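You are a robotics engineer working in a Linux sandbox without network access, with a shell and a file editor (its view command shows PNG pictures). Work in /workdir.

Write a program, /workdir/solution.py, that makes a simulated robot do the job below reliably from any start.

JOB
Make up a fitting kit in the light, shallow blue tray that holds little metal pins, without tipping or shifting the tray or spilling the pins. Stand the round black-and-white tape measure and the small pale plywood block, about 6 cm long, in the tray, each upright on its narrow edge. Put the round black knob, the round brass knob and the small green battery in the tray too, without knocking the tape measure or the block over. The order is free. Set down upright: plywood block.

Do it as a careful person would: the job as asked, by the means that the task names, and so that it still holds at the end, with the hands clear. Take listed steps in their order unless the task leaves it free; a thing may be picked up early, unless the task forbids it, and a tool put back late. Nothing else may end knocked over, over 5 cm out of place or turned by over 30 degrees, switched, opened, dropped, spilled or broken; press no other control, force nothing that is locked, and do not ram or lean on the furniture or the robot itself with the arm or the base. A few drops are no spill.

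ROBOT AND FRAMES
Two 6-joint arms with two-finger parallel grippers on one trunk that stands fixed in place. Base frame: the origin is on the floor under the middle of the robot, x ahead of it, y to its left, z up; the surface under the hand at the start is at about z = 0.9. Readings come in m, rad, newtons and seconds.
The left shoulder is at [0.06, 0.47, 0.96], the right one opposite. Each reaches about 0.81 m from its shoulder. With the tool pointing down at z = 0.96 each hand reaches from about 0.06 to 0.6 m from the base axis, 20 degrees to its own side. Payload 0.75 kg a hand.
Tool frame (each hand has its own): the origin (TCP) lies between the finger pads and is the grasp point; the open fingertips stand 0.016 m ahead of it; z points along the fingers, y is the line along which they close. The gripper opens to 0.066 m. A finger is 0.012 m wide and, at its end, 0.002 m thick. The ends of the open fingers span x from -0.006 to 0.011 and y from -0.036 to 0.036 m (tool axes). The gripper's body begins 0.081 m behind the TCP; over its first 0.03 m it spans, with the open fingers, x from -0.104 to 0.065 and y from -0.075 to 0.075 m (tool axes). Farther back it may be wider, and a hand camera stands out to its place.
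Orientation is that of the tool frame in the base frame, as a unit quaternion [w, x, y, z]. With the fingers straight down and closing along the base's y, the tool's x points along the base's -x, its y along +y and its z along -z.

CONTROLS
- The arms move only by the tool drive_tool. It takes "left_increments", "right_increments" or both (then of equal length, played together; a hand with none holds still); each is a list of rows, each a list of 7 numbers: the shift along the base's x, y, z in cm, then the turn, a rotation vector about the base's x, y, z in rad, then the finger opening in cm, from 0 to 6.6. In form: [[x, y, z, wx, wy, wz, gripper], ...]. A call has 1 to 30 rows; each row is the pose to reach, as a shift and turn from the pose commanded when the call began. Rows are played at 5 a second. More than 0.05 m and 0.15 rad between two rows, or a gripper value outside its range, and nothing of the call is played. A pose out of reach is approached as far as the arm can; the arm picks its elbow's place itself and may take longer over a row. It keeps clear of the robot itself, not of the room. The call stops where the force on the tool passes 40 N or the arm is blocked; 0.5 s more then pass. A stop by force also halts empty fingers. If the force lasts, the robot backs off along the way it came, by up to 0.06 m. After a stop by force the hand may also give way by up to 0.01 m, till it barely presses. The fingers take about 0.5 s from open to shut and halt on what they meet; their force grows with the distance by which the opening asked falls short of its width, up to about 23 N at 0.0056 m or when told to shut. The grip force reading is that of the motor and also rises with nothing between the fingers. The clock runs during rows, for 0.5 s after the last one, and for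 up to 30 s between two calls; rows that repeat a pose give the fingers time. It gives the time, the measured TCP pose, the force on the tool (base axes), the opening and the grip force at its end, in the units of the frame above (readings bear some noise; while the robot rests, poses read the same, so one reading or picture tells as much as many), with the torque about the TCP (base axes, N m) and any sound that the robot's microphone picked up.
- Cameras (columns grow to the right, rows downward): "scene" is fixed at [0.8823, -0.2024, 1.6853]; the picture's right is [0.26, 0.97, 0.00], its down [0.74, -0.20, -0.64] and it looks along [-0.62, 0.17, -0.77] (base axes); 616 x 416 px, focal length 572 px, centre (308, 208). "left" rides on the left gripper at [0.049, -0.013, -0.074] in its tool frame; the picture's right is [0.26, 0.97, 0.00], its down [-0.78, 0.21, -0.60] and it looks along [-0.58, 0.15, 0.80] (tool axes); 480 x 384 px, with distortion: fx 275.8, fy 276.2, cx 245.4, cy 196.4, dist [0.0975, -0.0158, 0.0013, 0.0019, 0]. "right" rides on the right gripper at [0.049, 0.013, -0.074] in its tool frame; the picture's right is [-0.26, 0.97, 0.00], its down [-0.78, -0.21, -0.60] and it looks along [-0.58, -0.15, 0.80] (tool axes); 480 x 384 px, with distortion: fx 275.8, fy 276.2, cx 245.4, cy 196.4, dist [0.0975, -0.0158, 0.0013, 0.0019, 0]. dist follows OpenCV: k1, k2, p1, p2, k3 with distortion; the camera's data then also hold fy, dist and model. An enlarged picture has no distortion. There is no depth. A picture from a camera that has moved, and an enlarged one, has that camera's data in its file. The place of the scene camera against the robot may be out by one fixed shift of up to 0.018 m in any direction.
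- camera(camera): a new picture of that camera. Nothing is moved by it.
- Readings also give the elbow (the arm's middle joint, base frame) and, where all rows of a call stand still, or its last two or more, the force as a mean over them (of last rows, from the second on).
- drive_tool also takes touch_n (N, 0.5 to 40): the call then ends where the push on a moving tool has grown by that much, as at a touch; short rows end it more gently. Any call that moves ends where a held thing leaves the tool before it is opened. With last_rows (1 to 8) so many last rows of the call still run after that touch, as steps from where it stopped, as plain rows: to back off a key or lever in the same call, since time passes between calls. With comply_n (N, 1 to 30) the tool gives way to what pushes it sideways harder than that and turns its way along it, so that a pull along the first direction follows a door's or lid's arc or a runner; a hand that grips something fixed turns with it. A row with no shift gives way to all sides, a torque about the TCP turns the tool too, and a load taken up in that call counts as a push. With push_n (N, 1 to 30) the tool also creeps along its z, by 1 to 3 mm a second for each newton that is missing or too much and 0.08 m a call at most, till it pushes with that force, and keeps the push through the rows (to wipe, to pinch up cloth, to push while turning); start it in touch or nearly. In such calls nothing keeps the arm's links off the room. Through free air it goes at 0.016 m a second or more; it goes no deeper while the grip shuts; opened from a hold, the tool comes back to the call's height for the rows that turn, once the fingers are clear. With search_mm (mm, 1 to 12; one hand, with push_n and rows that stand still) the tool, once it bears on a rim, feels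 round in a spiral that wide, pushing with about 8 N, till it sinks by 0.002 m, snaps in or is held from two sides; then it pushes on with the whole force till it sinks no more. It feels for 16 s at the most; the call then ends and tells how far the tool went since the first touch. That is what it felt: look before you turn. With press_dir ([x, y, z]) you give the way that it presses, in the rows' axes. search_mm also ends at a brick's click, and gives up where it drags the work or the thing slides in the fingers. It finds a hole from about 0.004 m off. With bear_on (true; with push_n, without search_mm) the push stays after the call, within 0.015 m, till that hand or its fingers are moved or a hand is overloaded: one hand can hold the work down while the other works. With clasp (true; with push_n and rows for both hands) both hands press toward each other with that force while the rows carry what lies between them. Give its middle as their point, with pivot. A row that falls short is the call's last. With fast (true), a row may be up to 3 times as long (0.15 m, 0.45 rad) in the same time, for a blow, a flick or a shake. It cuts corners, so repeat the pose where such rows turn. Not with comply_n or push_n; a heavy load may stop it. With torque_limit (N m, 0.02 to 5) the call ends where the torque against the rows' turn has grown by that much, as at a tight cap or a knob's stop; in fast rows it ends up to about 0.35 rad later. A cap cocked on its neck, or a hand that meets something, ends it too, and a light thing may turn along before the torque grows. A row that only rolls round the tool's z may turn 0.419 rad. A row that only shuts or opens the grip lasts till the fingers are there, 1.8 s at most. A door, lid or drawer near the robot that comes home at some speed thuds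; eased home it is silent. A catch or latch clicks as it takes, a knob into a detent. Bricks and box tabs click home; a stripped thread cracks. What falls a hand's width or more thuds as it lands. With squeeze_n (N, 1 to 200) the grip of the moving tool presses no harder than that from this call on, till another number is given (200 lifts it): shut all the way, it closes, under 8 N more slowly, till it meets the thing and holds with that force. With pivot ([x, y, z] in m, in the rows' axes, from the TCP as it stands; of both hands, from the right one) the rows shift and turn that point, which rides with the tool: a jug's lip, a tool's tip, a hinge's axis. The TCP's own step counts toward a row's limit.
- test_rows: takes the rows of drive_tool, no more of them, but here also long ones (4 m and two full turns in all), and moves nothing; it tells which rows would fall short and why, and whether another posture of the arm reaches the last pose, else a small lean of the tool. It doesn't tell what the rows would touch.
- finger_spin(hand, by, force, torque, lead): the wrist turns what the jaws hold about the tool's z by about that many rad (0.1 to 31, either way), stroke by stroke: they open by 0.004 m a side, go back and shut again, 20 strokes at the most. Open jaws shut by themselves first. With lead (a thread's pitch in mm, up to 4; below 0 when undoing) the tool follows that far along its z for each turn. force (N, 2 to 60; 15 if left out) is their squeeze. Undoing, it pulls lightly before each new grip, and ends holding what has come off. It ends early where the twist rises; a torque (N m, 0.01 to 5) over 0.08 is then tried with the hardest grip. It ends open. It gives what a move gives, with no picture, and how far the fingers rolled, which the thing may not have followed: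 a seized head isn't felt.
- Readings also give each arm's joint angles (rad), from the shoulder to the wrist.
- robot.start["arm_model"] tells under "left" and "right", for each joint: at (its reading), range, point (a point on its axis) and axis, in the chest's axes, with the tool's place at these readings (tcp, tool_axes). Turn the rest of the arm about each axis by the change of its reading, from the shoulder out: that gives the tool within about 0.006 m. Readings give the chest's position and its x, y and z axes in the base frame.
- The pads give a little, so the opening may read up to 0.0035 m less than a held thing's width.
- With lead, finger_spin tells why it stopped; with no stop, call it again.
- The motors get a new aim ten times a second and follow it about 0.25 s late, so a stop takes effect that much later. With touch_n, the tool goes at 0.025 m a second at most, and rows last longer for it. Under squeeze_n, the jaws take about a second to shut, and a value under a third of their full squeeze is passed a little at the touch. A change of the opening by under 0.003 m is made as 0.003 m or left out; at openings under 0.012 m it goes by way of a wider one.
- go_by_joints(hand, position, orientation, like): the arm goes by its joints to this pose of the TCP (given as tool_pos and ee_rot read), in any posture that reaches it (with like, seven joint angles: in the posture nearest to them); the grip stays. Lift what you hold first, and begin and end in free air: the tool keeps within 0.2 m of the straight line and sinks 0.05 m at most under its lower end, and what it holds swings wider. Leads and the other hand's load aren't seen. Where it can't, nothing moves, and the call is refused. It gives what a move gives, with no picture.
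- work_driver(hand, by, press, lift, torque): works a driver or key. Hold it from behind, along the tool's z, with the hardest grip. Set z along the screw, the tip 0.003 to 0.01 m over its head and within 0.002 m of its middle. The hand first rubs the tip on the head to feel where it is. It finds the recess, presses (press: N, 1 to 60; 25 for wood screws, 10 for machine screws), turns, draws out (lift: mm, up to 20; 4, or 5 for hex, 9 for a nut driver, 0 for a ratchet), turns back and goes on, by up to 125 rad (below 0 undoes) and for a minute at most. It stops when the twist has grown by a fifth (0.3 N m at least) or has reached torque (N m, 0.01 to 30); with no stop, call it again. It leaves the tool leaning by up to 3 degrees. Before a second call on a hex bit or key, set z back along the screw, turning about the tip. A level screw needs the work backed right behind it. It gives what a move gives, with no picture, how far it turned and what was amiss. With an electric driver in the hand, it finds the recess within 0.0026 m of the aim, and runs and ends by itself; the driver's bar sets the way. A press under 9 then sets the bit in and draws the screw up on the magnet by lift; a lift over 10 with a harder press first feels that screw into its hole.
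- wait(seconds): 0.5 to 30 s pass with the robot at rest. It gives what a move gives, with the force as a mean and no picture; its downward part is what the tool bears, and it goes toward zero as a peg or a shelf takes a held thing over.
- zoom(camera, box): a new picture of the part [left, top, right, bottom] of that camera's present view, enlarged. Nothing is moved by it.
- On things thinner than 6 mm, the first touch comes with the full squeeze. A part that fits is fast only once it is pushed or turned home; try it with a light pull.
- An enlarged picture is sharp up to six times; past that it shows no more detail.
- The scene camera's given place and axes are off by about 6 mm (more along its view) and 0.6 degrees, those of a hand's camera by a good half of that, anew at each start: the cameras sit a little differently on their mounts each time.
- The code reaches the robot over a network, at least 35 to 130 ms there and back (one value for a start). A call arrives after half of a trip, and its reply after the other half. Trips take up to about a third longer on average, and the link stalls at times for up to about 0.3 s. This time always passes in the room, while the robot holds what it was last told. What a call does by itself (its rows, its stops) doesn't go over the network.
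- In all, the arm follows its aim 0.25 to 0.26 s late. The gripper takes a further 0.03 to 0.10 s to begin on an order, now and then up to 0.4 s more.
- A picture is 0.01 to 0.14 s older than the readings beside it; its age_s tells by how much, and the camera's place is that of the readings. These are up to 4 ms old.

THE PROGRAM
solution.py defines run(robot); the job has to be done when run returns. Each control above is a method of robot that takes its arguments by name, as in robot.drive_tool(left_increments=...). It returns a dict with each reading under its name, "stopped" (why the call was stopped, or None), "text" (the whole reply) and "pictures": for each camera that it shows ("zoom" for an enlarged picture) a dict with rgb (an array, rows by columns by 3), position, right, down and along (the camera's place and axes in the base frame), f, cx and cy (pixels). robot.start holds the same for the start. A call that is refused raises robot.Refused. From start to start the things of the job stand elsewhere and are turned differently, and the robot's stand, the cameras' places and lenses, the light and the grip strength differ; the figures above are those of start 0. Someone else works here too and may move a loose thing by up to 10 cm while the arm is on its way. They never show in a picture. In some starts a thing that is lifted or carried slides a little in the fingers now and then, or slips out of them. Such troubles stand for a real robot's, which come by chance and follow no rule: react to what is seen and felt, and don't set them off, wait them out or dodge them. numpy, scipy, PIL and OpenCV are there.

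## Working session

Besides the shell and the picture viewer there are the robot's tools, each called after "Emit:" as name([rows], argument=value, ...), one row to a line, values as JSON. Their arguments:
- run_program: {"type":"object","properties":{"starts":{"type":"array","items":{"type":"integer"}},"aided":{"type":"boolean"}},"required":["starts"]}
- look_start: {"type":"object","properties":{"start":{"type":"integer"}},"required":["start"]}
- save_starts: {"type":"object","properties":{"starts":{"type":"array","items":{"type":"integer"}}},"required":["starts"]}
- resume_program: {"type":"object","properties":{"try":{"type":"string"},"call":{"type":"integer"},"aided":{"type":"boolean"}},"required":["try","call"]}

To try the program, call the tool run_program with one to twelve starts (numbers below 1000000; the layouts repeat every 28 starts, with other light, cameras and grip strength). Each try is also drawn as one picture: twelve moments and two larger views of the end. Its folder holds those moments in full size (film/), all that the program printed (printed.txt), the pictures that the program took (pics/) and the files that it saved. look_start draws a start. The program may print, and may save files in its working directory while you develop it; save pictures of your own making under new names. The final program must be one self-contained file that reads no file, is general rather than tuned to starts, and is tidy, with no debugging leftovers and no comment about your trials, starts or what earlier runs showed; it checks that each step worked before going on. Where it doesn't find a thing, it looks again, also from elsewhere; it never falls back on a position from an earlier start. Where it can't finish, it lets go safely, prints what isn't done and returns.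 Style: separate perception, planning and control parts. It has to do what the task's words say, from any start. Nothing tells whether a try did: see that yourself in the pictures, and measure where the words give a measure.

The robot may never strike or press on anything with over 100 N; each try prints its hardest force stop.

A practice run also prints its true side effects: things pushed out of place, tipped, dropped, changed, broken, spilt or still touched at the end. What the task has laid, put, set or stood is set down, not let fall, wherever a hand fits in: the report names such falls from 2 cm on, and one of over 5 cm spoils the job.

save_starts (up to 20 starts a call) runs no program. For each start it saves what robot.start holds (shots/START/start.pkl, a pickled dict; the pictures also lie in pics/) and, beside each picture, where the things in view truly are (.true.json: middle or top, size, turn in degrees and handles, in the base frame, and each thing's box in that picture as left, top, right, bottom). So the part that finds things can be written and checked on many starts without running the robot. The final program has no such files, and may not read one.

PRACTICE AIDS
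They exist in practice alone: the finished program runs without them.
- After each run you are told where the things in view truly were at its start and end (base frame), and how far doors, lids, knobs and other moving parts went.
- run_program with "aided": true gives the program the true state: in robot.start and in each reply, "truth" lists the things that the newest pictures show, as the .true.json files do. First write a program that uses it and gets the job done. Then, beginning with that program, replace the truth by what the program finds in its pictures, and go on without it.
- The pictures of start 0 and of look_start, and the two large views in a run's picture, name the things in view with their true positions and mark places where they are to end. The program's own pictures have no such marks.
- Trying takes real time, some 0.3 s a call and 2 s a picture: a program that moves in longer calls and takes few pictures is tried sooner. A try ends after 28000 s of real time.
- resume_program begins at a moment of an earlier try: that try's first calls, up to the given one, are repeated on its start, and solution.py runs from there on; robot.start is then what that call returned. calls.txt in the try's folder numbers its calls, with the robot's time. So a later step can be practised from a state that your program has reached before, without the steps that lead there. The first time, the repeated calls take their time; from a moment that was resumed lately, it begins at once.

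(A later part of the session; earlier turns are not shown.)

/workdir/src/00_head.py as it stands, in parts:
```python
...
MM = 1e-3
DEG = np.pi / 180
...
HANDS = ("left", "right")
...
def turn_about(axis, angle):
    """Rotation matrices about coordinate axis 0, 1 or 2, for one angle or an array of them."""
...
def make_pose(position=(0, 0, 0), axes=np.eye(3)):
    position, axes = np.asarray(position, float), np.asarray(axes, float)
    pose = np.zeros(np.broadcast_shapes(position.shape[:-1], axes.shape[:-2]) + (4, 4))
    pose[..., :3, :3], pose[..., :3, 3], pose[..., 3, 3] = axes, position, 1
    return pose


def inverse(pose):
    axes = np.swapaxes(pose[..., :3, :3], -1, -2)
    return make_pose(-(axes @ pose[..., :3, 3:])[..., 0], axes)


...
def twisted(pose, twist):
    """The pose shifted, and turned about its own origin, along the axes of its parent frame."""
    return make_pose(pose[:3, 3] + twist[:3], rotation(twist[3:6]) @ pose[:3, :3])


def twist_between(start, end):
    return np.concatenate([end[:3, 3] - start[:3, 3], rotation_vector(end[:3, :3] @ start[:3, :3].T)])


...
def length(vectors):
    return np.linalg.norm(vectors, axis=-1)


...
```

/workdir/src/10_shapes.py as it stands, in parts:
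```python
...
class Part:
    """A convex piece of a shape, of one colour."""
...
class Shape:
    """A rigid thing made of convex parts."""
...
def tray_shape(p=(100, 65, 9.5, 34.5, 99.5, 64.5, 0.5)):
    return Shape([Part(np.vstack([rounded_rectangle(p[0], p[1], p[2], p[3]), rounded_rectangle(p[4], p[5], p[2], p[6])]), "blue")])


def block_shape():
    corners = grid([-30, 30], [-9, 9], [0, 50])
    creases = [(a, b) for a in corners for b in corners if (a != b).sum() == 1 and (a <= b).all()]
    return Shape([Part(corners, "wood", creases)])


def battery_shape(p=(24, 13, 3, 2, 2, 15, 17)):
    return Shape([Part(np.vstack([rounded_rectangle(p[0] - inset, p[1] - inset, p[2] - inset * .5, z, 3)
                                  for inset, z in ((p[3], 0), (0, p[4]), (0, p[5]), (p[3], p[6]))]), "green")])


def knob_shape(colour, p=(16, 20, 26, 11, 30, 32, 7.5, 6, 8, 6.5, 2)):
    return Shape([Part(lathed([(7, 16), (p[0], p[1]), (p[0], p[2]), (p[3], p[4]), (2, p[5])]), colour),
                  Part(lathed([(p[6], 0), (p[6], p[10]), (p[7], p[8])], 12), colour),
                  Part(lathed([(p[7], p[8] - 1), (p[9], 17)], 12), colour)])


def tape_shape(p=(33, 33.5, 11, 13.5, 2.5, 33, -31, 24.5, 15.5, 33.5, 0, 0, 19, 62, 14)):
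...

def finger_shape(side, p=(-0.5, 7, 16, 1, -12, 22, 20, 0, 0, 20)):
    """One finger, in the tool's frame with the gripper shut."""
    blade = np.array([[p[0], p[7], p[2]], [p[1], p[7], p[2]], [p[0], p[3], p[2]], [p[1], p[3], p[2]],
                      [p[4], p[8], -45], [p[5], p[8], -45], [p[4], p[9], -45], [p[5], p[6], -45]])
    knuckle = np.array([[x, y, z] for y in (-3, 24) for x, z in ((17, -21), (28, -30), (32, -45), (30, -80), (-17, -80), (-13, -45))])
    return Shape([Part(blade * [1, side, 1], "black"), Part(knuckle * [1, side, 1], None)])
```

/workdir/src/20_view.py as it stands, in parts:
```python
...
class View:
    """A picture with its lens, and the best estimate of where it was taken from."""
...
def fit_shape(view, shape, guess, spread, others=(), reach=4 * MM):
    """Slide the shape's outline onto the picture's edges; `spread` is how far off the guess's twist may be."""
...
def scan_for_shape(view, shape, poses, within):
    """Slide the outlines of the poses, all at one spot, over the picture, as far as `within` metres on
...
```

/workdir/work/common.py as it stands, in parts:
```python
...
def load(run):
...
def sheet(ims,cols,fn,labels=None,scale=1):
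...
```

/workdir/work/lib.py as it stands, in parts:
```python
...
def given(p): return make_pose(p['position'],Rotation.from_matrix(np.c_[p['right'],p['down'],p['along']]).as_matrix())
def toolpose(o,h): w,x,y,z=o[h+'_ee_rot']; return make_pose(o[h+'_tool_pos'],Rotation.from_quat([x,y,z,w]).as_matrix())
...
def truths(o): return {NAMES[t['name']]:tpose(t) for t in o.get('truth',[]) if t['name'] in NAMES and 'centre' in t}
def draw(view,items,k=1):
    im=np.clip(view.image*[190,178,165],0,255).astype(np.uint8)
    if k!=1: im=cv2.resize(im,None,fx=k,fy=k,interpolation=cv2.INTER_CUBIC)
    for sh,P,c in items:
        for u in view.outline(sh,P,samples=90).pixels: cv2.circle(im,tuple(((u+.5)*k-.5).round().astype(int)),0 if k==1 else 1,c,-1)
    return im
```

```bash
cd /workdir; cat work/arm0.py work/ex3.py work/fingerfit.py work/sag.py
```

```text
class Arm:
    GIVE = np.array([5, 7, 4.4, 25, 11, 40]) * 1e-3
    def __init__(self, robot, hand):
        self.robot, self.hand = robot, hand
        self.kin = Kinematics(robot.start, hand)
        self.opening = FULL_OPENING
        self.read(robot.start)
        self.aim = self.joints.copy()

    def read(self, reply):
        h = self.hand
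        w, x, y, z = reply[h + "_ee_rot"]
        self.joints = self.kin.from_reading(reply[h + "_joint angles"])
        self.pose, points, axes = self.kin.chain(self.joints)
        force = np.array(reply.get(h + "_mean force", reply[h + "_wrist_force"]))
        self.felt_lag = -self.GIVE * (np.cross(axes, points[4] - points) @ force + axes @ reply[h + "_wrist_torque"])

    def dead_band(self, joints):
        _, points, _ = self.kin.chain(joints)
        reach = length(points[4, :2] - points[0, :2])
        return -np.array([3, 5 + 52 * reach, 10, 3, 4.5, 3]) * 1e-3, np.array([3, 13, 8, 3, 4.5, 3]) * 1e-3

    def move(self, goal, speed=0.15, opening=None, relax=True):
        if opening is not None: self.opening = opening
        twist = twist_between(self.pose, goal)
        n = int(max(1, np.ceil(length(twist[:3]) / (speed / 5)), np.ceil(length(twist[3:]) / 0.11)))
        path = self.kin.solve(np.array([twisted(self.pose, twist * (i + 1) / n) for i in range(n)]))
        aims, last, lead = [], self.joints, np.zeros(6)
        for q in path:
            low, high = self.dead_band(q)
            moving = np.abs(q - last) > 1e-3
            lead = np.where(moving, np.where(q > last, high, low), lead)
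            last = np.where(moving, q, last)
            aims.append(q + lead)
        aims += [aims[-1]] + ([path[-1]] if relax else [])
        while aims:
            part, aims = aims[:30], aims[30:]
            origin = self.kin.forward(self.aim)
            rows = [[*(twist_between(origin, self.kin.forward(q)) * [100, 100, 100, 1, 1, 1]), self.opening * 100 - 1e-9 * (self.opening > 0)] for q in part]
            reply = self.robot.drive_tool(**{self.hand + "_increments": np.array(rows).tolist()})
            self.aim = part[-1]
        q0 = self.joints
        self.read(reply)
        self.robot.note('move', hand=self.hand, q0=q0, goal=path[-1], q=self.joints, aim=self.aim, felt=self.felt_lag, lead=lead, relax=relax, err=twist_between(goal, self.pose), n=n)
        trust = np.clip(0.25 + 2 * np.abs(self.joints - q0).max(), 0, 1) if not reply["stopped"] else 1
        self.aim = self.aim + trust * (self.joints + self.felt_lag - self.aim)
        return reply


def run(robot):
    r=_Rec(robot)
    T={t['name']:t for t in robot.start['truth'] if 'centre' in t}
    rng=np.random.default_rng(int(T['hardware tray']['yaw'])+500)
    arms={h:Arm(r,h) for h in HANDS}
    p=robot.start['pictures']['scene']
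    def uv(X):
        d=np.array(X)-p['position']; return np.array([d@p['right'],d@p['down']])/(d@p['along'])*p['f']+[p['cx'],p['cy']]
    def zoom(c,k):
        w,h=616/k,416/k; x=np.clip(c[0]-w/2,0,616-w); y=np.clip(c[1]-h/2,0,416-h)
        r.zoom(camera='scene',box=[int(x),int(y),int(x+w),int(y+h)])
    park={h:make_pose([.30,s*.60,1.12],tool_axes(0,0)) for h,s in zip(HANDS,(1,-1))}
    for n in ['tape measure','black knob','cabinet knob','plywood sample','fresh battery']: zoom(uv(T[n]['centre']),5)
    zoom(uv(T['hardware tray']['centre']),2.7)
    for y in (-.33,0,.33): zoom(uv([.45,y,.92]),2)
    for h in HANDS: arms[h].move(park[h])
    r.camera(camera='scene')
    tray=np.array(T['hardware tray']['centre'])
    for h in HANDS:
        a=arms[h]
        def go(P,pic=True):
            k=rng.random()<.4
            a.move(P,relax=not k); a.move(P)
            if pic: r.camera(camera=h)
        def ok(P):
            tw=twist_between(a.pose,P)
            Ps=np.array([twisted(a.pose,tw*s) for s in np.linspace(.1,1,10)])
            return a.kin.slack(Ps).min()>.05 and np.abs(np.diff(a.kin.solve(Ps),axis=0)).max()<.6
        done=0
        for i in range(3000):
            b=np.arctan2(*(tray-a.kin.shoulder)[1::-1])+rng.uniform(-1.3,1.3); d=rng.uniform(.03,.3)
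            pos=np.r_[tray[:2]-d*np.array([np.cos(b),np.sin(b)]),rng.uniform(1.02,1.12)]
            lean=np.clip(np.arctan2(d+.06,pos[2]-.86)-.5+rng.uniform(-.2,.2),-.15,.6)
            P=make_pose(pos,tool_axes(b+(-.2 if h=='left' else .2),lean))
            if pos[0]>.24 and length(pos[:2]-a.kin.shoulder[:2])>.3 and ok(P):
                go(P); done+=1
                if done==1:
                    for g in (0,.018,.032,.048,.066): a.move(P,opening=g); a.move(P); r.camera(camera=h)
                if done==16: break
        for n in (['plywood sample','fresh battery'] if h=='left' else ['tape measure','black knob','cabinet knob']):
            c=np.array(T[n]['centre']); done=0
            for i in range(300):
                b=np.arctan2(*(c-a.kin.shoulder)[1::-1])+rng.uniform(-1.5,1.5); d=rng.uniform(0,.04); lean=rng.uniform(0,.3)
                P=make_pose(np.r_[c[:2]-(d+lean*.1)*np.array([np.cos(b),np.sin(b)]),1.01],tool_axes(b,lean))
                if ok(P):
                    go(P); done+=1
                    if done==2: break
        a.move(shifted(a.pose,[0,0,.04])); a.move(park[h])
from lib import *
from scipy.optimize import least_squares
V,M=pickle.load(open('fingerviews.pkl','rb'))
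def bench(p):
    x=p['rgb'].reshape(-1,3).astype(float); x=x[(x[:,0]>x[:,2])&(x[:,2]>.65*x[:,0])]; l=x.sum(1); a,b=np.percentile(l,[60,90]); return np.median(x[(l>=a)&(l<=b)],0)
views=[View(p,M[h],bench(p)) for run,h,w,p in V]
p=np.array((-0.5, 7, 16, 1, -12, 22, 20, 0, 0, 20.)); p0=p.copy(); X=np.zeros((16,6))
def pair(p,w):
    parts=[]
    for s in (-1,1):
        for q in finger_shape(s,p).parts: parts.append(Part(q.corners/MM+[0,s*w/2/MM,0],q.colour))
    return Shape(parts)
for it,reach in enumerate((14,10,6,4,3,3)):
    A=[];B=[]
    for i,(v,(run,h,w,_)) in enumerate(zip(views,V)):
        if w<.01: continue
        v.pose=twisted(M[h],X[i//5]); sh=pair(p,w); o=v.outline(sh,np.eye(4),samples=500); off,f=v.edge_offsets(o,reach)
        # barycentric: find edge endpoints for every sample
        C=np.vstack([sh.parts[0].corners,sh.parts[2].corners]); ij=np.array([(a,b) for a in range(16) for b in range(a) if a//8==b//8])
        d=C[ij[:,1]]-C[ij[:,0]]; t=np.clip(((o.points[:,None]-C[ij[:,0]])*d).sum(2)/(d*d).sum(1),0,1); e=length(o.points[:,None]-C[ij[:,0]]-t[...,None]*d).argmin(1); t=t[np.arange(len(e)),e][:,None]
        J=np.zeros((len(off),10+96))
        for k in range(10):
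            s2=pair(p+np.eye(10)[k]*.01,w); C2=np.vstack([s2.parts[0].corners,s2.parts[2].corners])
            J[:,k]=((v.project(C2[ij[e,0]]*(1-t)+C2[ij[e,1]]*t)-o.pixels)*o.normals).sum(1)/.01
        P=v.pose
        for k in range(6):
            v.pose=twisted(P,np.eye(6)[k]*1e-5); J[:,10+i//5*6+k]=((v.project(o.points)-o.pixels)*o.normals).sum(1)/1e-5
        v.pose=P; A.append(J[f]);B.append(off[f])
    A=np.vstack(A);B=np.concatenate(B); sig=np.r_[np.ones(10)*3,np.tile([.002]*3+[.004]*3,16)]; cur=np.r_[p-p0,X.ravel()]; dx=np.zeros(106); sig[2]=.5
    for wd in np.geomspace(reach,max(.5,reach/6),5):
        w=1/(1+((B-A@dx)/wd)**2)**2; dx=np.linalg.solve(A.T@(A*w[:,None])+np.diag(sig**-2),A.T@(w*B)-cur/sig**2)
    p=p+dx[:10]; X+=dx[10:].reshape(16,6); print(p.round(2).tolist(),np.median(np.abs(B-A@dx)),len(B))
print(X*[1e3,1e3,1e3,57,57,57]); print(X.mean(0)*1e3,X.std(0)*1e3)
sheet([draw(views[i],[(pair(p,V[i][2]),np.eye(4),(255,0,0))],2) for i in (7,14)],2,'a.png')
import sys; sys.path.insert(0,'..')
from common import *; from solution import *
from scipy.optimize import least_squares
np.set_printoptions(linewidth=220,suppress=True,precision=1)
def grav(K,q):
    T,P,A=K.chain(q)
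    pts=np.array([P[2],P[4],transform(T,np.array([[-.015,0,-.11]]))[0]]); m=np.array([1.1,.7,1.0])
    out=np.zeros(6)
    for j in range(6):
        for k,first in enumerate((1,2,5)):
            if j<=first: out[j]+=A[j]@np.cross(pts[k]-P[j],[0,0,-9.81*m[k]])
    return out
ALL=[]
for run in sorted(glob.glob('../runs/005_*')):
    L=load(run)
    class R: start=L[0][2]
    for h in HANDS:
        a=Arm(R,h); K=a.kin; D=[]; prev=(a.joints,a.felt_lag,grav(K,a.joints))
        for n,k,o in L:
            if n=='drive_tool' and h+'_increments' in k:
                a.read(o); cur=(a.joints,a.felt_lag,grav(K,a.joints))
                D.append((K,prev,np.array(k[h+'_increments'][-1][:6])/[100,100,100,1,1,1],cur)); prev=cur
        ALL.append(D)
def f(x,D):
    E=[]
    for K,a,row,b in D:
        g=lambda s:K.forward(s[0]+s[1]*x[6:12]-x[:6]*1e-3*s[2])
        E.append(twist_between(twisted(g(a),row),g(b))*[1e3,1e3,1e3,200,200,200])
    return np.r_[np.ravel(E),x[:6]*.01,(x[6:12]-1)*30]
x0=np.r_[np.zeros(6),np.ones(6)]
for D in ALL:
    r=least_squares(f,x0,args=(D,),loss='soft_l1',max_nfev=6); print(r.x,np.std(f(x0,D)[:-12].reshape(-1,6),0),np.std(r.fun[:-12].reshape(-1,6),0))
print(D[5][1])
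```

```bash
cd /workdir/work; cat > v1.py <<'E'
from lib import *
L=load('005_start3')
P=[(k.get('camera'),list(o['pictures'].values())[0]) for n,k,o in L if n in('camera','zoom')]
print(len(P),[c for c,_ in P])
sel=[0,1,2,3,4,5,10,16,31,32,33,34,35,56,58,60]
sheet([cv2.resize(P[i][1]['rgb'],(480,384 if P[i][0]!='scene' else 324)) for i in sel],4,'a.png',sel)
print(L[0][2]['truth'][:3])
E
python v1.py; ls ../runs/005_start3; cat ../runs/005_start3/printed.txt | tail -20
```

```text
62 ['scene', 'scene', 'scene', 'scene', 'scene', 'scene', 'scene', 'scene', 'scene', 'scene', 'left', 'left', 'left', 'left', 'left', 'left', 'left', 'left', 'left', 'left', 'left', 'left', 'left', 'left', 'left', 'left', 'left', 'left', 'left', 'left', 'left', 'left', 'left', 'left', 'left', 'right', 'right', 'right', 'right', 'right', 'right', 'right', 'right', 'right', 'right', 'right', 'right', 'right', 'right', 'right', 'right', 'right', 'right', 'right', 'right', 'right', 'right', 'right', 'right', 'right', 'right', 'right']
[{'name': 'tape measure', 'centre': [0.393, -0.128, 0.933], 'size': [0.072, 0.032, 0.067], 'yaw': -155.0, 'tilt': 1, 'foot_top_z': [0.9, 0.967]}, {'name': 'hardware tray', 'top': [0.534, 0.054, 0.903], 'size': [0.176, 0.106], 'yaw': 99.0}, {'name': 'plywood sample', 'centre': [0.383, 0.337, 0.925], 'size': [0.018, 0.06, 0.05], 'yaw': -38.0, 'tilt': 0, 'foot_top_z': [0.9, 0.95]}]
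calls.txt
film
film.png
log.pkl
pics
printed.txt
solution.py
```

View /workdir/work/a.png

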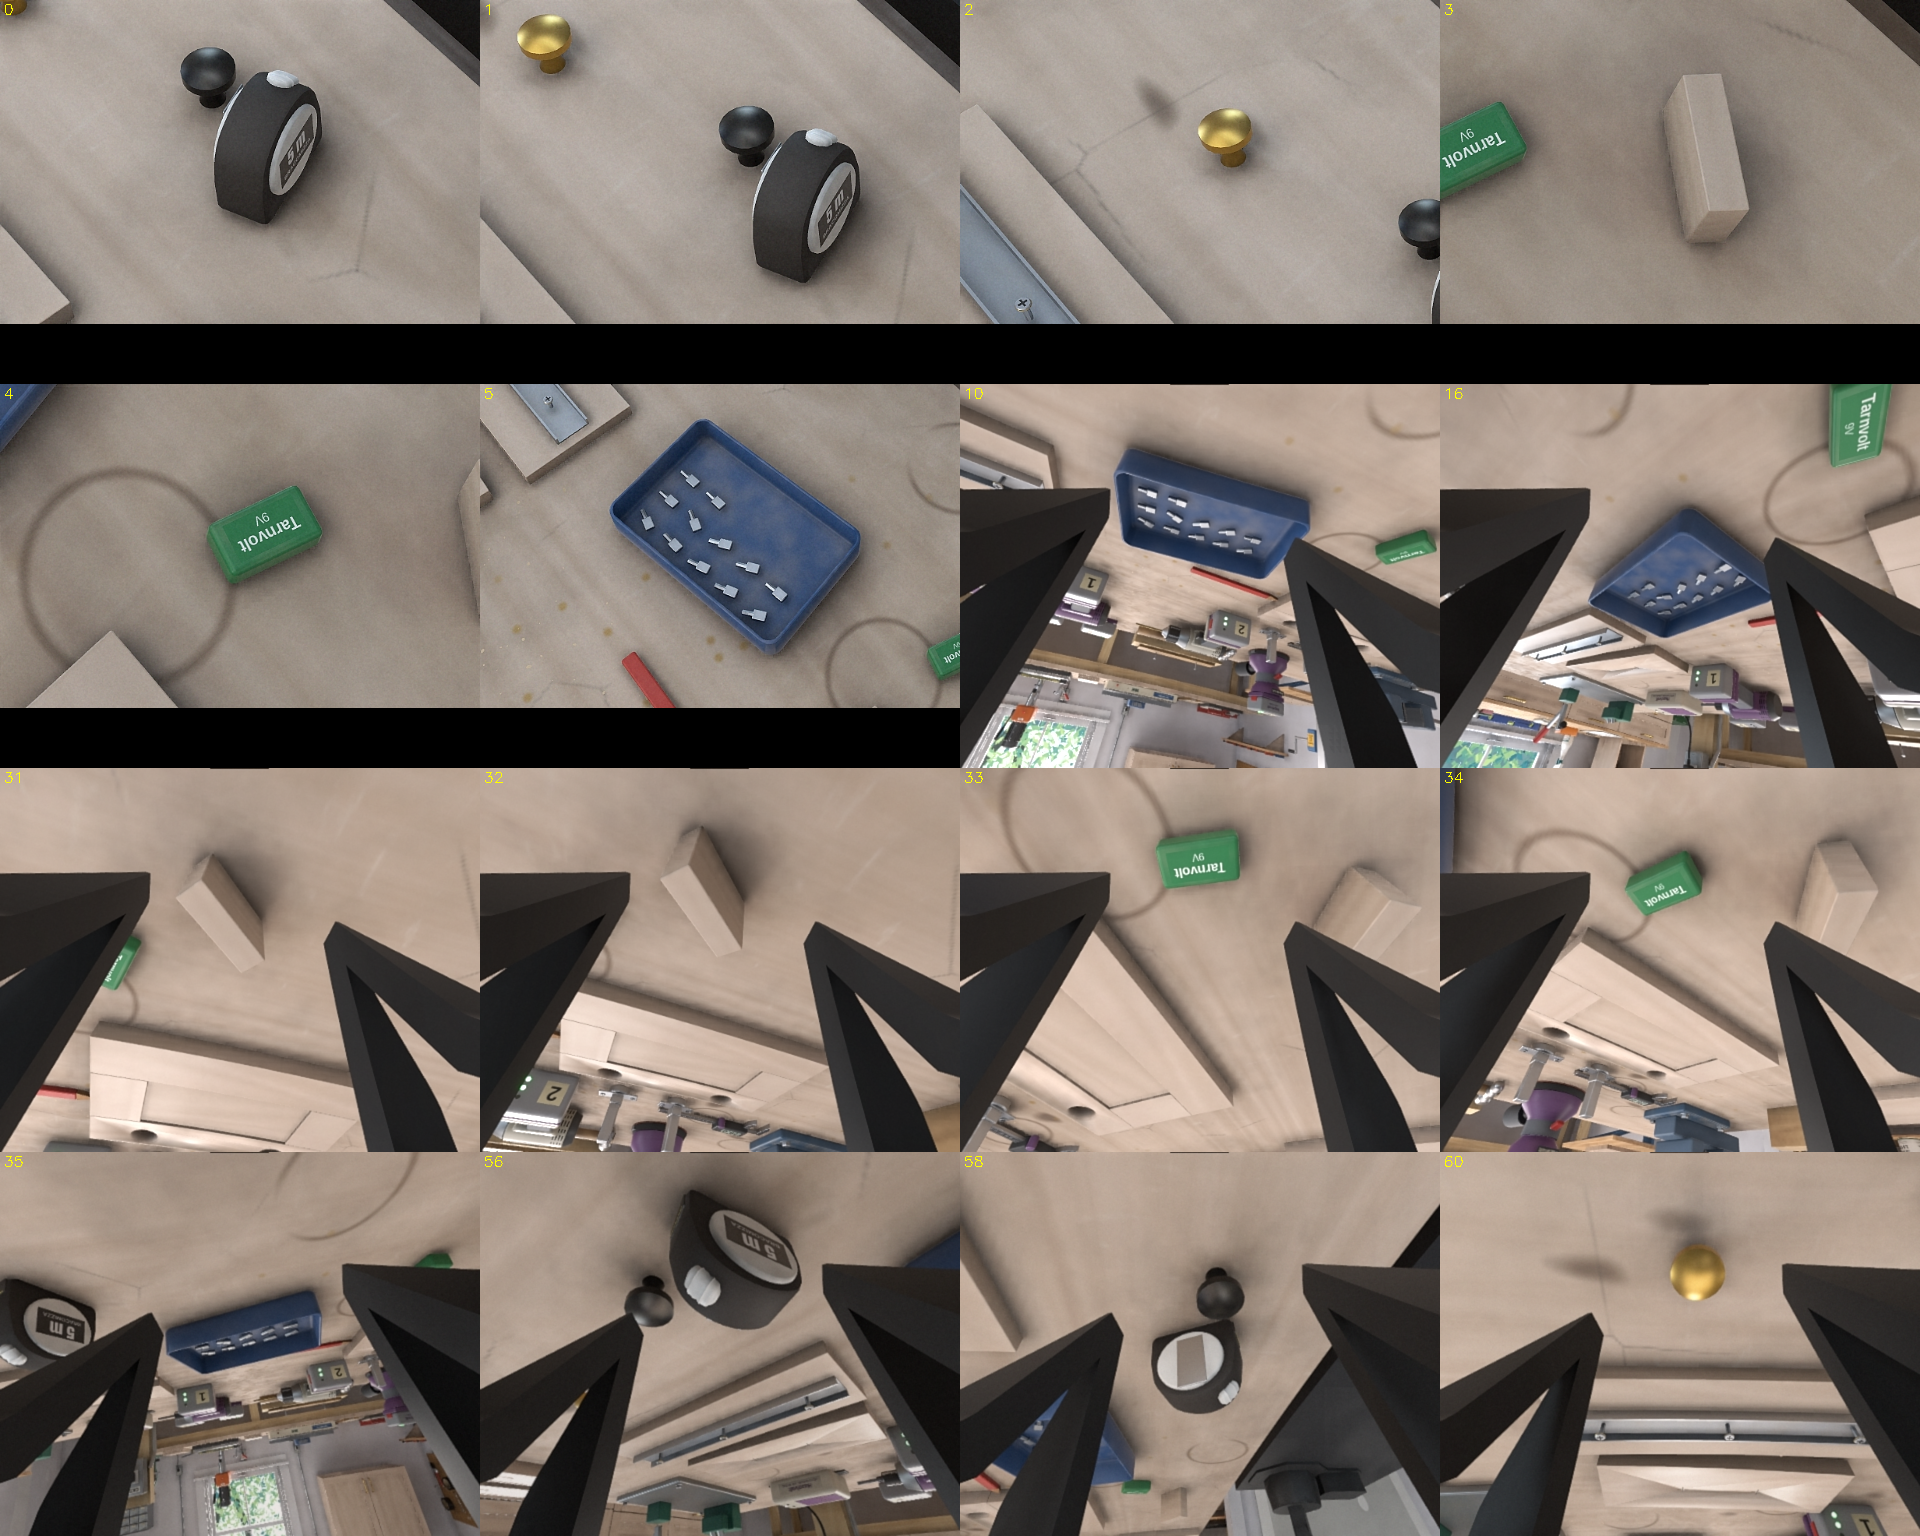

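```bash
cd /workdir/work; sed -i 's/def finger_shape(side, p=(-0.5, 7, 16, 1, -12, 22, 20, 0, 0, 20))/def finger_shape(side, p=(-1.5, 8.4, 16.25, 1.8, -23.1, 20.85, 28.3, 0, 5.96, 28))/' ../src/10_shapes.py
cat >> lib.py <<'E'
def bench(p):
    x=p['rgb'][::2,::2].reshape(-1,3).astype(float); x=x[(x[:,0]>x[:,2])&(x[:,2]>.65*x[:,0])]; l=x.sum(1); a,b=np.percentile(l,[60,90]); return np.median(x[(l>=a)&(l<=b)],0)
E
cat > t1.py <<'E'
from lib import *
SH={'tray':tray_shape(),'tape measure':tape_shape(),'black knob':knob_shape('black'),'brass knob':knob_shape('brass'),'plywood block':block_shape(),'battery':battery_shape()}
ims=[];lab=[]
for run in sorted(glob.glob('../runs/005_*'))[:4]:
    L=load(run); T=truths(L[0][2]); bc=bench(L[0][2]['pictures']['scene']); print(run,bc,[bench(L[0][2]['pictures'][h]) for h in HANDS])
    for i,n in enumerate(['tape measure','black knob','brass knob','plywood block','battery','tray']):
        p=L[i+1][2]['pictures']['zoom']; v=View(p,given(p),bc); t=time.time()
        per={'tape measure':360,'plywood block':180,'battery':180,'tray':180}.get(n,1)
        R=scan_for_shape(v,SH[n],[make_pose(T[n][:3,3],turn_about(2,a*DEG)) for a in np.arange(0,per,7.5)],.05); R.sort(key=lambda r:-r[0]); t1=time.time()
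        m=fit_shape(v,SH[n],R[0][1],[.005,.005,.002,.01,.01,.1]); 
        print(n,round(R[0][0],2),twist_between(T[n],m.pose)*[1e3,1e3,1e3,57,57,57],round(m.support,2),round(m.colour_share,2),round(t1-t,2),round(time.time()-t1,3),bench(p))
        im=draw(v,[(SH[n],m.pose,(255,0,0))]); 
        ims.append(im[58:358,158:458]);lab.append(n)
sheet(ims,6,'a.png')
E
python t1.py
```

```text
../runs/005_start1 [193. 176. 161.] [array([188., 165., 149.]), array([194., 172., 156.])]
tape measure 0.81 [   1.9    1.4   -0.9   -1.    -1.2 -178.8] 0.71 1.0 0.06 0.012 [188. 172. 158.]
black knob 0.89 [  2.3   3.5   0.1  -0.2   0.1 -35. ] 0.8 1.0 0.03 0.01 [189. 174. 160.]
brass knob 0.86 [   2.4    2.4    0.3   -0.1   -0.  -120.8] 0.81 1.0 0.03 0.011 [183. 169. 155.]
plywood block 0.81 [  5.3   7.2  -4.4  -0.1  -0.2 178.7] 0.99 1.0 0.04 0.012 [160. 144. 129.]
battery 0.78 [ 8.5  3.1 -0.8 -0.1 -0.1 -0.4] 0.84 0.88 0.05 0.007 [159. 143. 127.]
tray 0.92 [ 7.8  1.9  2.3 -2.  -1.2 -0.2] 0.98 0.92 0.02 0.006 [166. 151. 137.]
../runs/005_start14 [198. 180. 163.] [array([197., 173., 152.]), array([217., 196., 181.])]
tape measure 0.74 [ -5.5 -24.3   0.7  -0.2  -0.4 -13. ] 0.2 0.77 0.06 0.011 [201. 184. 169.]
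black knob 0.78 [  -2.9  -29.5    0.5   -0.2   -0.3 -153.9] 0.66 0.93 0.03 0.011 [203. 187. 172.]
brass knob 0.81 [ -2.2 -31.8   0.4  -0.4   0.4 145.9] 0.66 0.91 0.03 0.01 [202. 186. 171.]
plywood block 0.79 [ -1.5 -19.4  -2.1   0.1   1.  178.6] 0.96 1.0 0.03 0.013 [188. 170. 154.]
battery 0.87 [ -2.7 -17.2   1.1   0.4   1.  179. ] 1.0 0.99 0.03 0.007 [183. 165. 148.]
tray 0.88 [ -2.3 -20.    4.8   1.6  -0.8   0.5] 0.97 0.85 0.02 0.006 [194. 176. 159.]
../runs/005_start16 [208. 180. 162.] [array([174., 164., 152.]), array([184., 172., 159.])]
tape measure 0.64 [  10.9   -9.9    0.3    6.9    0.8 -178.4] 0.48 0.64 0.06 0.011 [198. 172. 155.]
black knob 0.88 [ 13.4  -7.    0.4  -0.   -0.1 -88.4] 0.82 0.99 0.03 0.01 [193. 168. 152.]
brass knob 0.91 [ 11.9  -6.6   0.3  -0.1  -0.3 111.1] 0.83 1.0 0.03 0.01 [197. 172. 155.]
plywood block 0.79 [13.6 -4.6 -1.7 -0.2  0.   0. ] 0.92 1.0 0.05 0.011 [180. 154. 137.]
battery 0.91 [ 12.7  -6.3  -0.2  -0.4  -0.8 178.3] 1.0 0.99 0.04 0.007 [183. 157. 139.]
tray 0.9 [ 14.2  -4.8  -1.   -0.1   1.5 178.4] 0.99 0.86 0.02 0.006 [191. 165. 147.]
../runs/005_start2 [180. 159. 141.] [array([164., 156., 142.]), array([196., 170., 150.])]
tape measure 0.61 [-6.9  8.1  0.3 -0.9 -0.  11.7] 0.28 0.94 0.06 0.012 [186. 164. 146.]
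black knob 0.84 [-7.1  7.8  0.6  0.1  0.1 26.4] 0.8 1.0 0.03 0.01 [174. 154. 138.]
brass knob 0.88 [ -7.9   6.7   0.6   0.3  -0.2 105.4] 0.82 1.0 0.03 0.011 [179. 159. 142.]
plywood block 0.78 [-7.  16.2 -4.5  1.   0.5 -0.2] 0.95 1.0 0.04 0.012 [158. 138. 120.]
battery 0.88 [ -4.5  11.3   0.   -0.9  -0.8 178.7] 1.0 0.92 0.04 0.007 [165. 145. 127.]
tray 0.9 [-4.6  8.5  0.2 -0.2  0.4  0.4] 0.99 0.85 0.02 0.006 [172. 151. 134.]
```

View /workdir/work/a.png

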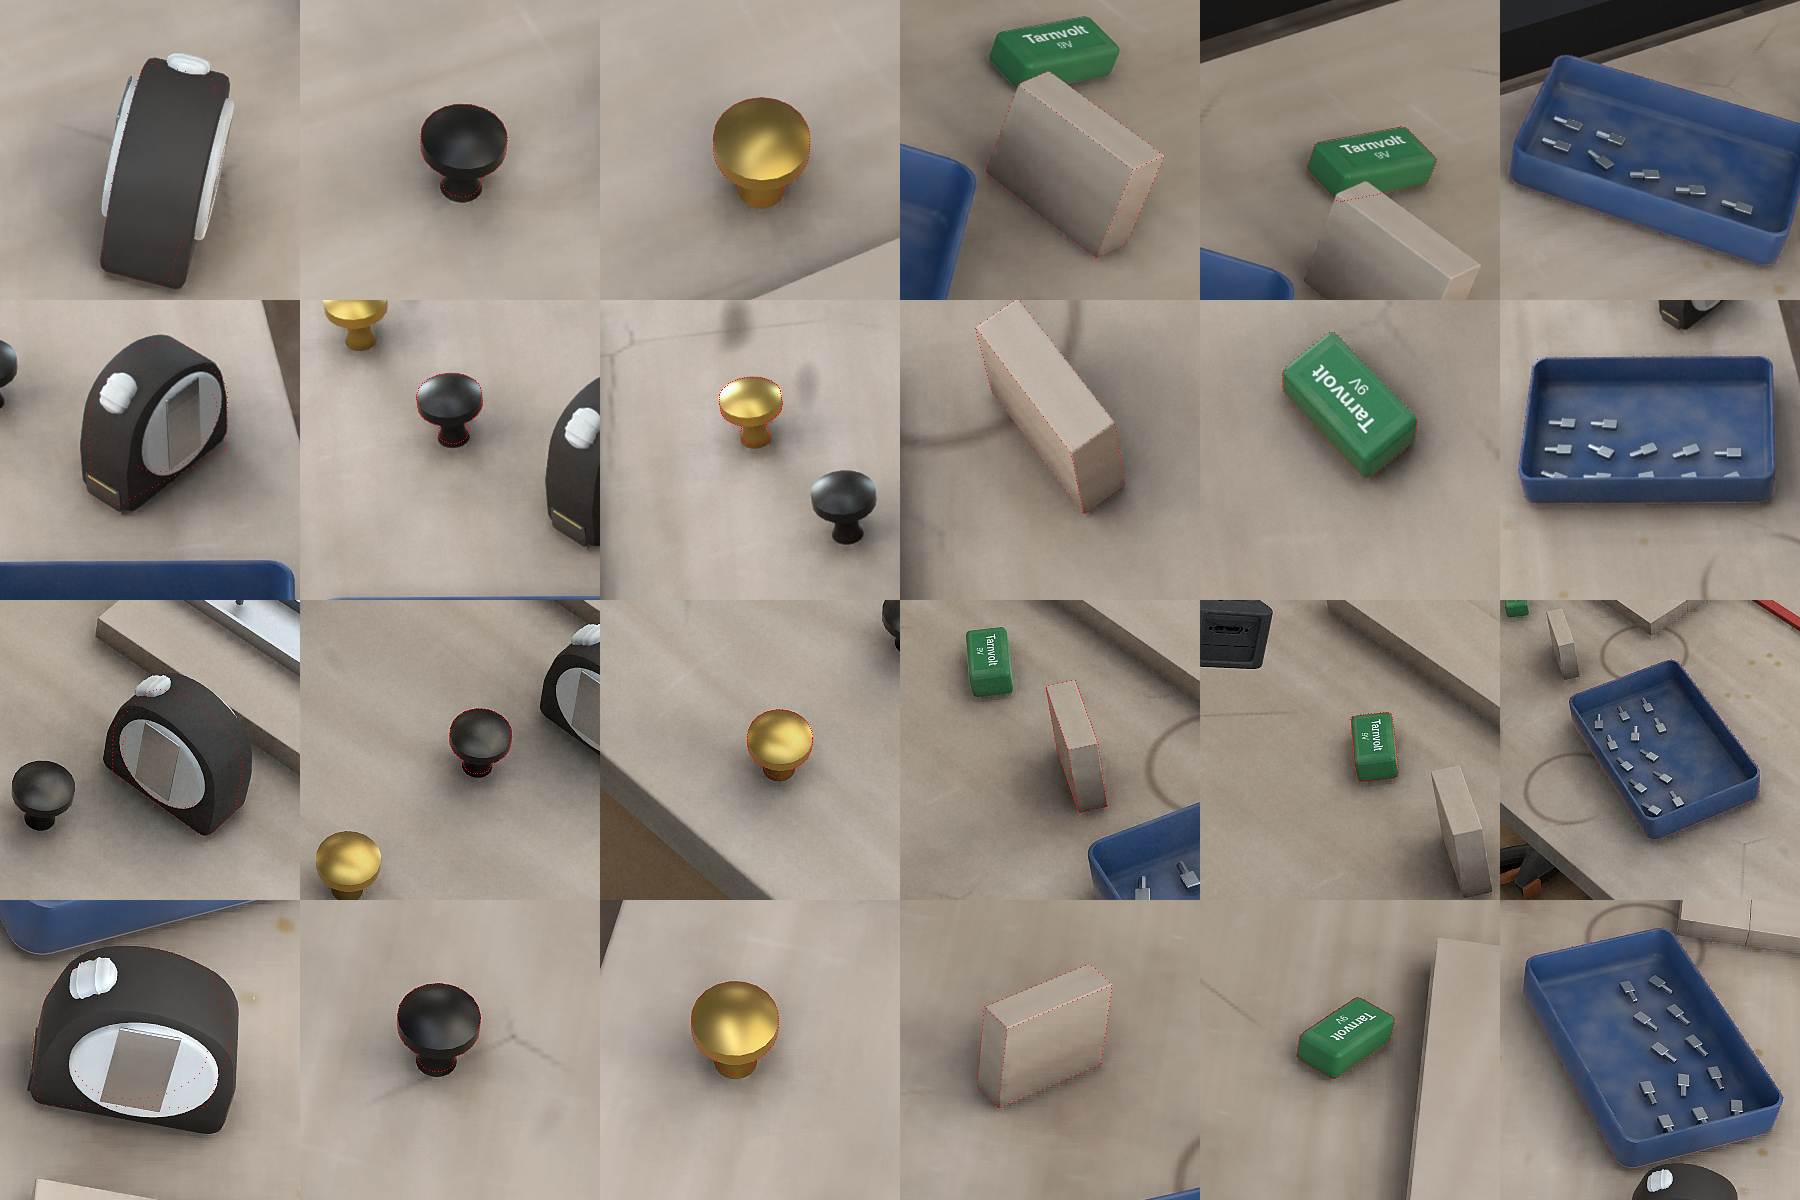

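```bash
cd /workdir/work; cat > mkviews.py <<'E'
# dataset of all 005 pictures with first camera estimates
from lib import *
SH={'tray':tray_shape(),'tape measure':tape_shape((35,32,11,13.5,2.5,35,-35,24.5,15.5,31,0,0,19,62,14)),'black knob':knob_shape('black'),'brass knob':knob_shape('brass'),'plywood block':block_shape(),'battery':battery_shape()}
def pair(w):
    return Shape([Part(q.corners/MM+[0,s*w/2/MM,0],q.colour) for s in (-1,1) for q in finger_shape(s).parts])
D=[]
for run in sorted(glob.glob('../runs/005_*')):
    L=load(run); T=truths(L[0][2]); last=L[0][2]; mount={}; cnt={'left':0,'right':0}; corr={}
    bc={c:bench(L[0][2]['pictures'][c]) for c in ('scene',*HANDS)}
    for i,(n,k,o) in enumerate(L):
        if 'left_tool_pos' in o: last=o
        if n not in('camera','zoom'): continue
        T=dict(T); T.update(truths(o)); p=list(o['pictures'].values())[0]; c=k['camera']
        v=View(p,given(p),bc[c]); d=dict(run=run,i=i,cam=c,T=T,bc=bc[c],given=given(p))
        if c=='scene':
            if i>6: continue
            name=['tape measure','black knob','brass knob','plywood block','battery','tray'][i-1]
        else:
            R=toolpose(last,c); w=last[c+'_width']; nom=inverse(R)@given(p); F=pair(w)
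            if c not in mount:
                v.pose=nom; m=fit_shape(v,F,np.eye(4),[.003]*3+[.004]*3,reach=.008); m=fit_shape(v,F,m.pose,[.003]*3+[.004]*3,reach=.002); mount[c]=inverse(m.pose)@nom
                print(run,c,'mount',twist_between(nom,mount[c])*[1e3,1e3,1e3,57,57,57],round(m.support,2),mount[c][:3,3]*1e3)
            v.pose=R@mount[c]; v.fixtures=[(F,R)]; j=cnt[c]; cnt[c]+=1
            name='tray' if j<21 else (['plywood block','battery'] if c=='left' else ['tape measure','black knob','brass knob'])[(j-21)//2]
            if j>=21:
                name=min([x for x in T if x!='tray'],key=lambda x:length(T[x][:2,3]-R[:2,3]-.1*R[:2,2]))
            d.update(R=R,w=w,mount=mount[c],q=last[c+'_joint angles'],force=last[c+'_wrist_force'],torque=last[c+'_wrist_torque'])
        oth=[(SH[x],T[x]) for x in T if x not in(name,'tray')]
        S=scan_for_shape(v,SH[name],[twisted(T[name],np.array([0,0,0,0,0,a*DEG])) for a in (-6,-3,0,3,6)],.06); S.sort(key=lambda r:-r[0])
        if not S: continue
        sp=[.02,.02,.015,.08,.08,.08] if c!='scene' else [.01,.01,.001,.002,.002,.01]
        m=fit_shape(v,SH[name],S[0][1],sp,reach=.012 if name=='tray' else .005)
        m=fit_shape(v,SH[name],m.pose,sp,reach=.003)
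        d.update(name=name,pose=T[name]@inverse(m.pose)@v.pose,support=m.support,png=cv2.imencode('.png',p['rgb'])[1],pic={a:b for a,b in p.items() if a!='rgb'})
        D.append(d)
    print([(d['name'][:3],round(d['support'],2)) for d in D if d['run']==run and d['support']<.8])
pickle.dump(D,open('views.pkl','wb'))
E
rm fingerviews.pkl; python mkviews.py | sed 's/np.float64//g'
```

```text
../runs/005_start1 left mount [-0.6  0.3  0.2  0.  -0.1 -0. ] 1.0 [ 47.4 -12.2 -73.9]
../runs/005_start1 right mount [ 0.1  1.8 -1.   0.  -0.2 -0.3] 1.0 [ 49.6  14.2 -75. ]
[('tap', (0.72)), ('tra', (0.58)), ('tra', 0.0), ('tra', 0.0), ('tra', (0.7)), ('tra', (0.66)), ('tra', (0.57)), ('tra', (0.75)), ('tra', (0.2)), ('tra', (0.26)), ('tra', (0.62)), ('ply', (0.7)), ('tap', (0.6)), ('tap', (0.74))]
../runs/005_start14 left mount [ 1.2  0.6  1.1 -0.2  0.   0.8] 0.86 [ 49.4 -12.2 -73.1]
../runs/005_start14 right mount [ 1.9 -0.5 -1.   0.   0.  -0. ] 1.0 [ 50.7  13.2 -74.1]
[('tap', (0.07)), ('bla', (0.66)), ('bra', (0.65)), ('tra', (0.49)), ('tap', (0.55))]
../runs/005_start16 left mount [ 2.9  1.2 -4.2 -0.1  0.1 -0. ] 0.95 [ 50.9 -12.  -78.8]
../runs/005_start16 right mount [-0.  -1.2  0.  -0.2 -0.1  0.3] 1.0 [ 47.9  12.3 -72.6]
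[('tap', (0.42)), ('tra', 0.0), ('tra', 0.0), ('tra', (0.76)), ('tra', (0.15)), ('tra', (0.33)), ('tap', (0.68)), ('tap', (0.57))]
../runs/005_start2 left mount [-2.2  2.1  1.3  0.1 -0.2 -0.1] 0.97 [ 46.2 -11.6 -71.7]
../runs/005_start2 right mount [ 3.   2.3 -0.7 -0.5 -0.2  0.4] 0.96 [ 51.7  16.  -73.9]
[('tap', (0.22)), ('tra', (0.76)), ('tra', (0.75)), ('tra', (0.78)), ('tra', (0.75)), ('ply', (0.78)), ('tra', (0.0)), ('tra', (0.08)), ('tra', (0.7)), ('tra', (0.72)), ('tap', (0.66))]
../runs/005_start27 left mount [-2.7 -1.3  1.9 -0.   0.1  0. ] 0.87 [ 46.  -14.7 -72.2]
../runs/005_start27 right mount [ 4.9 -0.3 -3.2 -0.   0.   0.2] 0.97 [ 53.   12.7 -75.8]
[('tap', (0.69)), ('bla', (0.77)), ('bra', (0.75)), ('tra', (0.18)), ('tra', 0.0), ('tra', 0.0), ('tap', (0.7)), ('tap', (0.62))]
../runs/005_start3 left mount [-2.2  2.1 -0.2  0.1 -0.2 -0.4] 1.0 [ 46.5 -11.2 -74.8]
../runs/005_start3 right mount [-1.2 -1.3  2.1  0.   0.   0. ] 0.89 [ 47.1  11.9 -70.7]
[('tap', (0.37)), ('bra', (0.77)), ('tra', (0.72)), ('tra', 0.0), ('tra', 0.0), ('tap', (0.5)), ('tap', (0.49))]
../runs/005_start5 left mount [-4.   1.2  3.9 -0.  -0.1  0.3] 1.0 [ 44.7 -12.  -69.8]
../runs/005_start5 right mount [-0.2 -3.3  0.9 -0.1 -0.1 -0.1] 0.87 [ 48.7   8.4 -72.2]
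[('tap', (0.43)), ('tra', (0.7)), ('tra', (0.56)), ('tra', (0.74)), ('tra', (0.48)), ('tra', (0.79)), ('tra', (0.72)), ('tra', (0.77)), ('tra', (0.66)), ('tra', (0.47)), ('tra', (0.71)), ('tra', (0.62)), ('tra', (0.54)), ('tra', (0.5)), ('tra', (0.41)), ('tra', (0.57)), ('tra', (0.34)), ('tap', (0.74))]
../runs/005_start6 left mount [ 1.2 -1.8  2.3  0.  -0.1  0. ] 0.97 [ 49.7 -15.  -72. ]
../runs/005_start6 right mount [ 2.   1.1 -5.8 -0.1 -0.1  0.1] 0.92 [ 50.6  13.  -78.9]
[('tap', (0.39)), ('bla', (0.75)), ('bra', (0.61)), ('tap', (0.62)), ('tap', (0.54))]
```

```bash
cd /workdir/work; cat >> lib.py <<'E'
def pair(w):
    return Shape([Part(q.corners/MM+[0,s*w/2/MM,0],q.colour) for s in (-1,1) for q in finger_shape(s).parts])
def dview(d):
    v=View(dict(d['pic'],rgb=cv2.imdecode(d['png'],1)),d['pose'],d['bc'])
    if 'mount' in d: v.fixtures=[(pair(d['w']),d['pose']@inverse(d['mount']))]
    return v
E
cat > v2.py <<'E'
from lib import *
D=pickle.load(open('views.pkl','rb'))
B=[d for d in D if d['name']=='tray' and d['support']<.75][::2][:16]
sheet([draw(dview(d),[(tray_shape(),d['T']['tray'],(255,0,0))]) for d in B],4,'a.png',[f"{d['run'][-7:]} {d['i']} {d['support']:.2f}" for d in B])
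E
python v2.py
```

```text
(no output)
```

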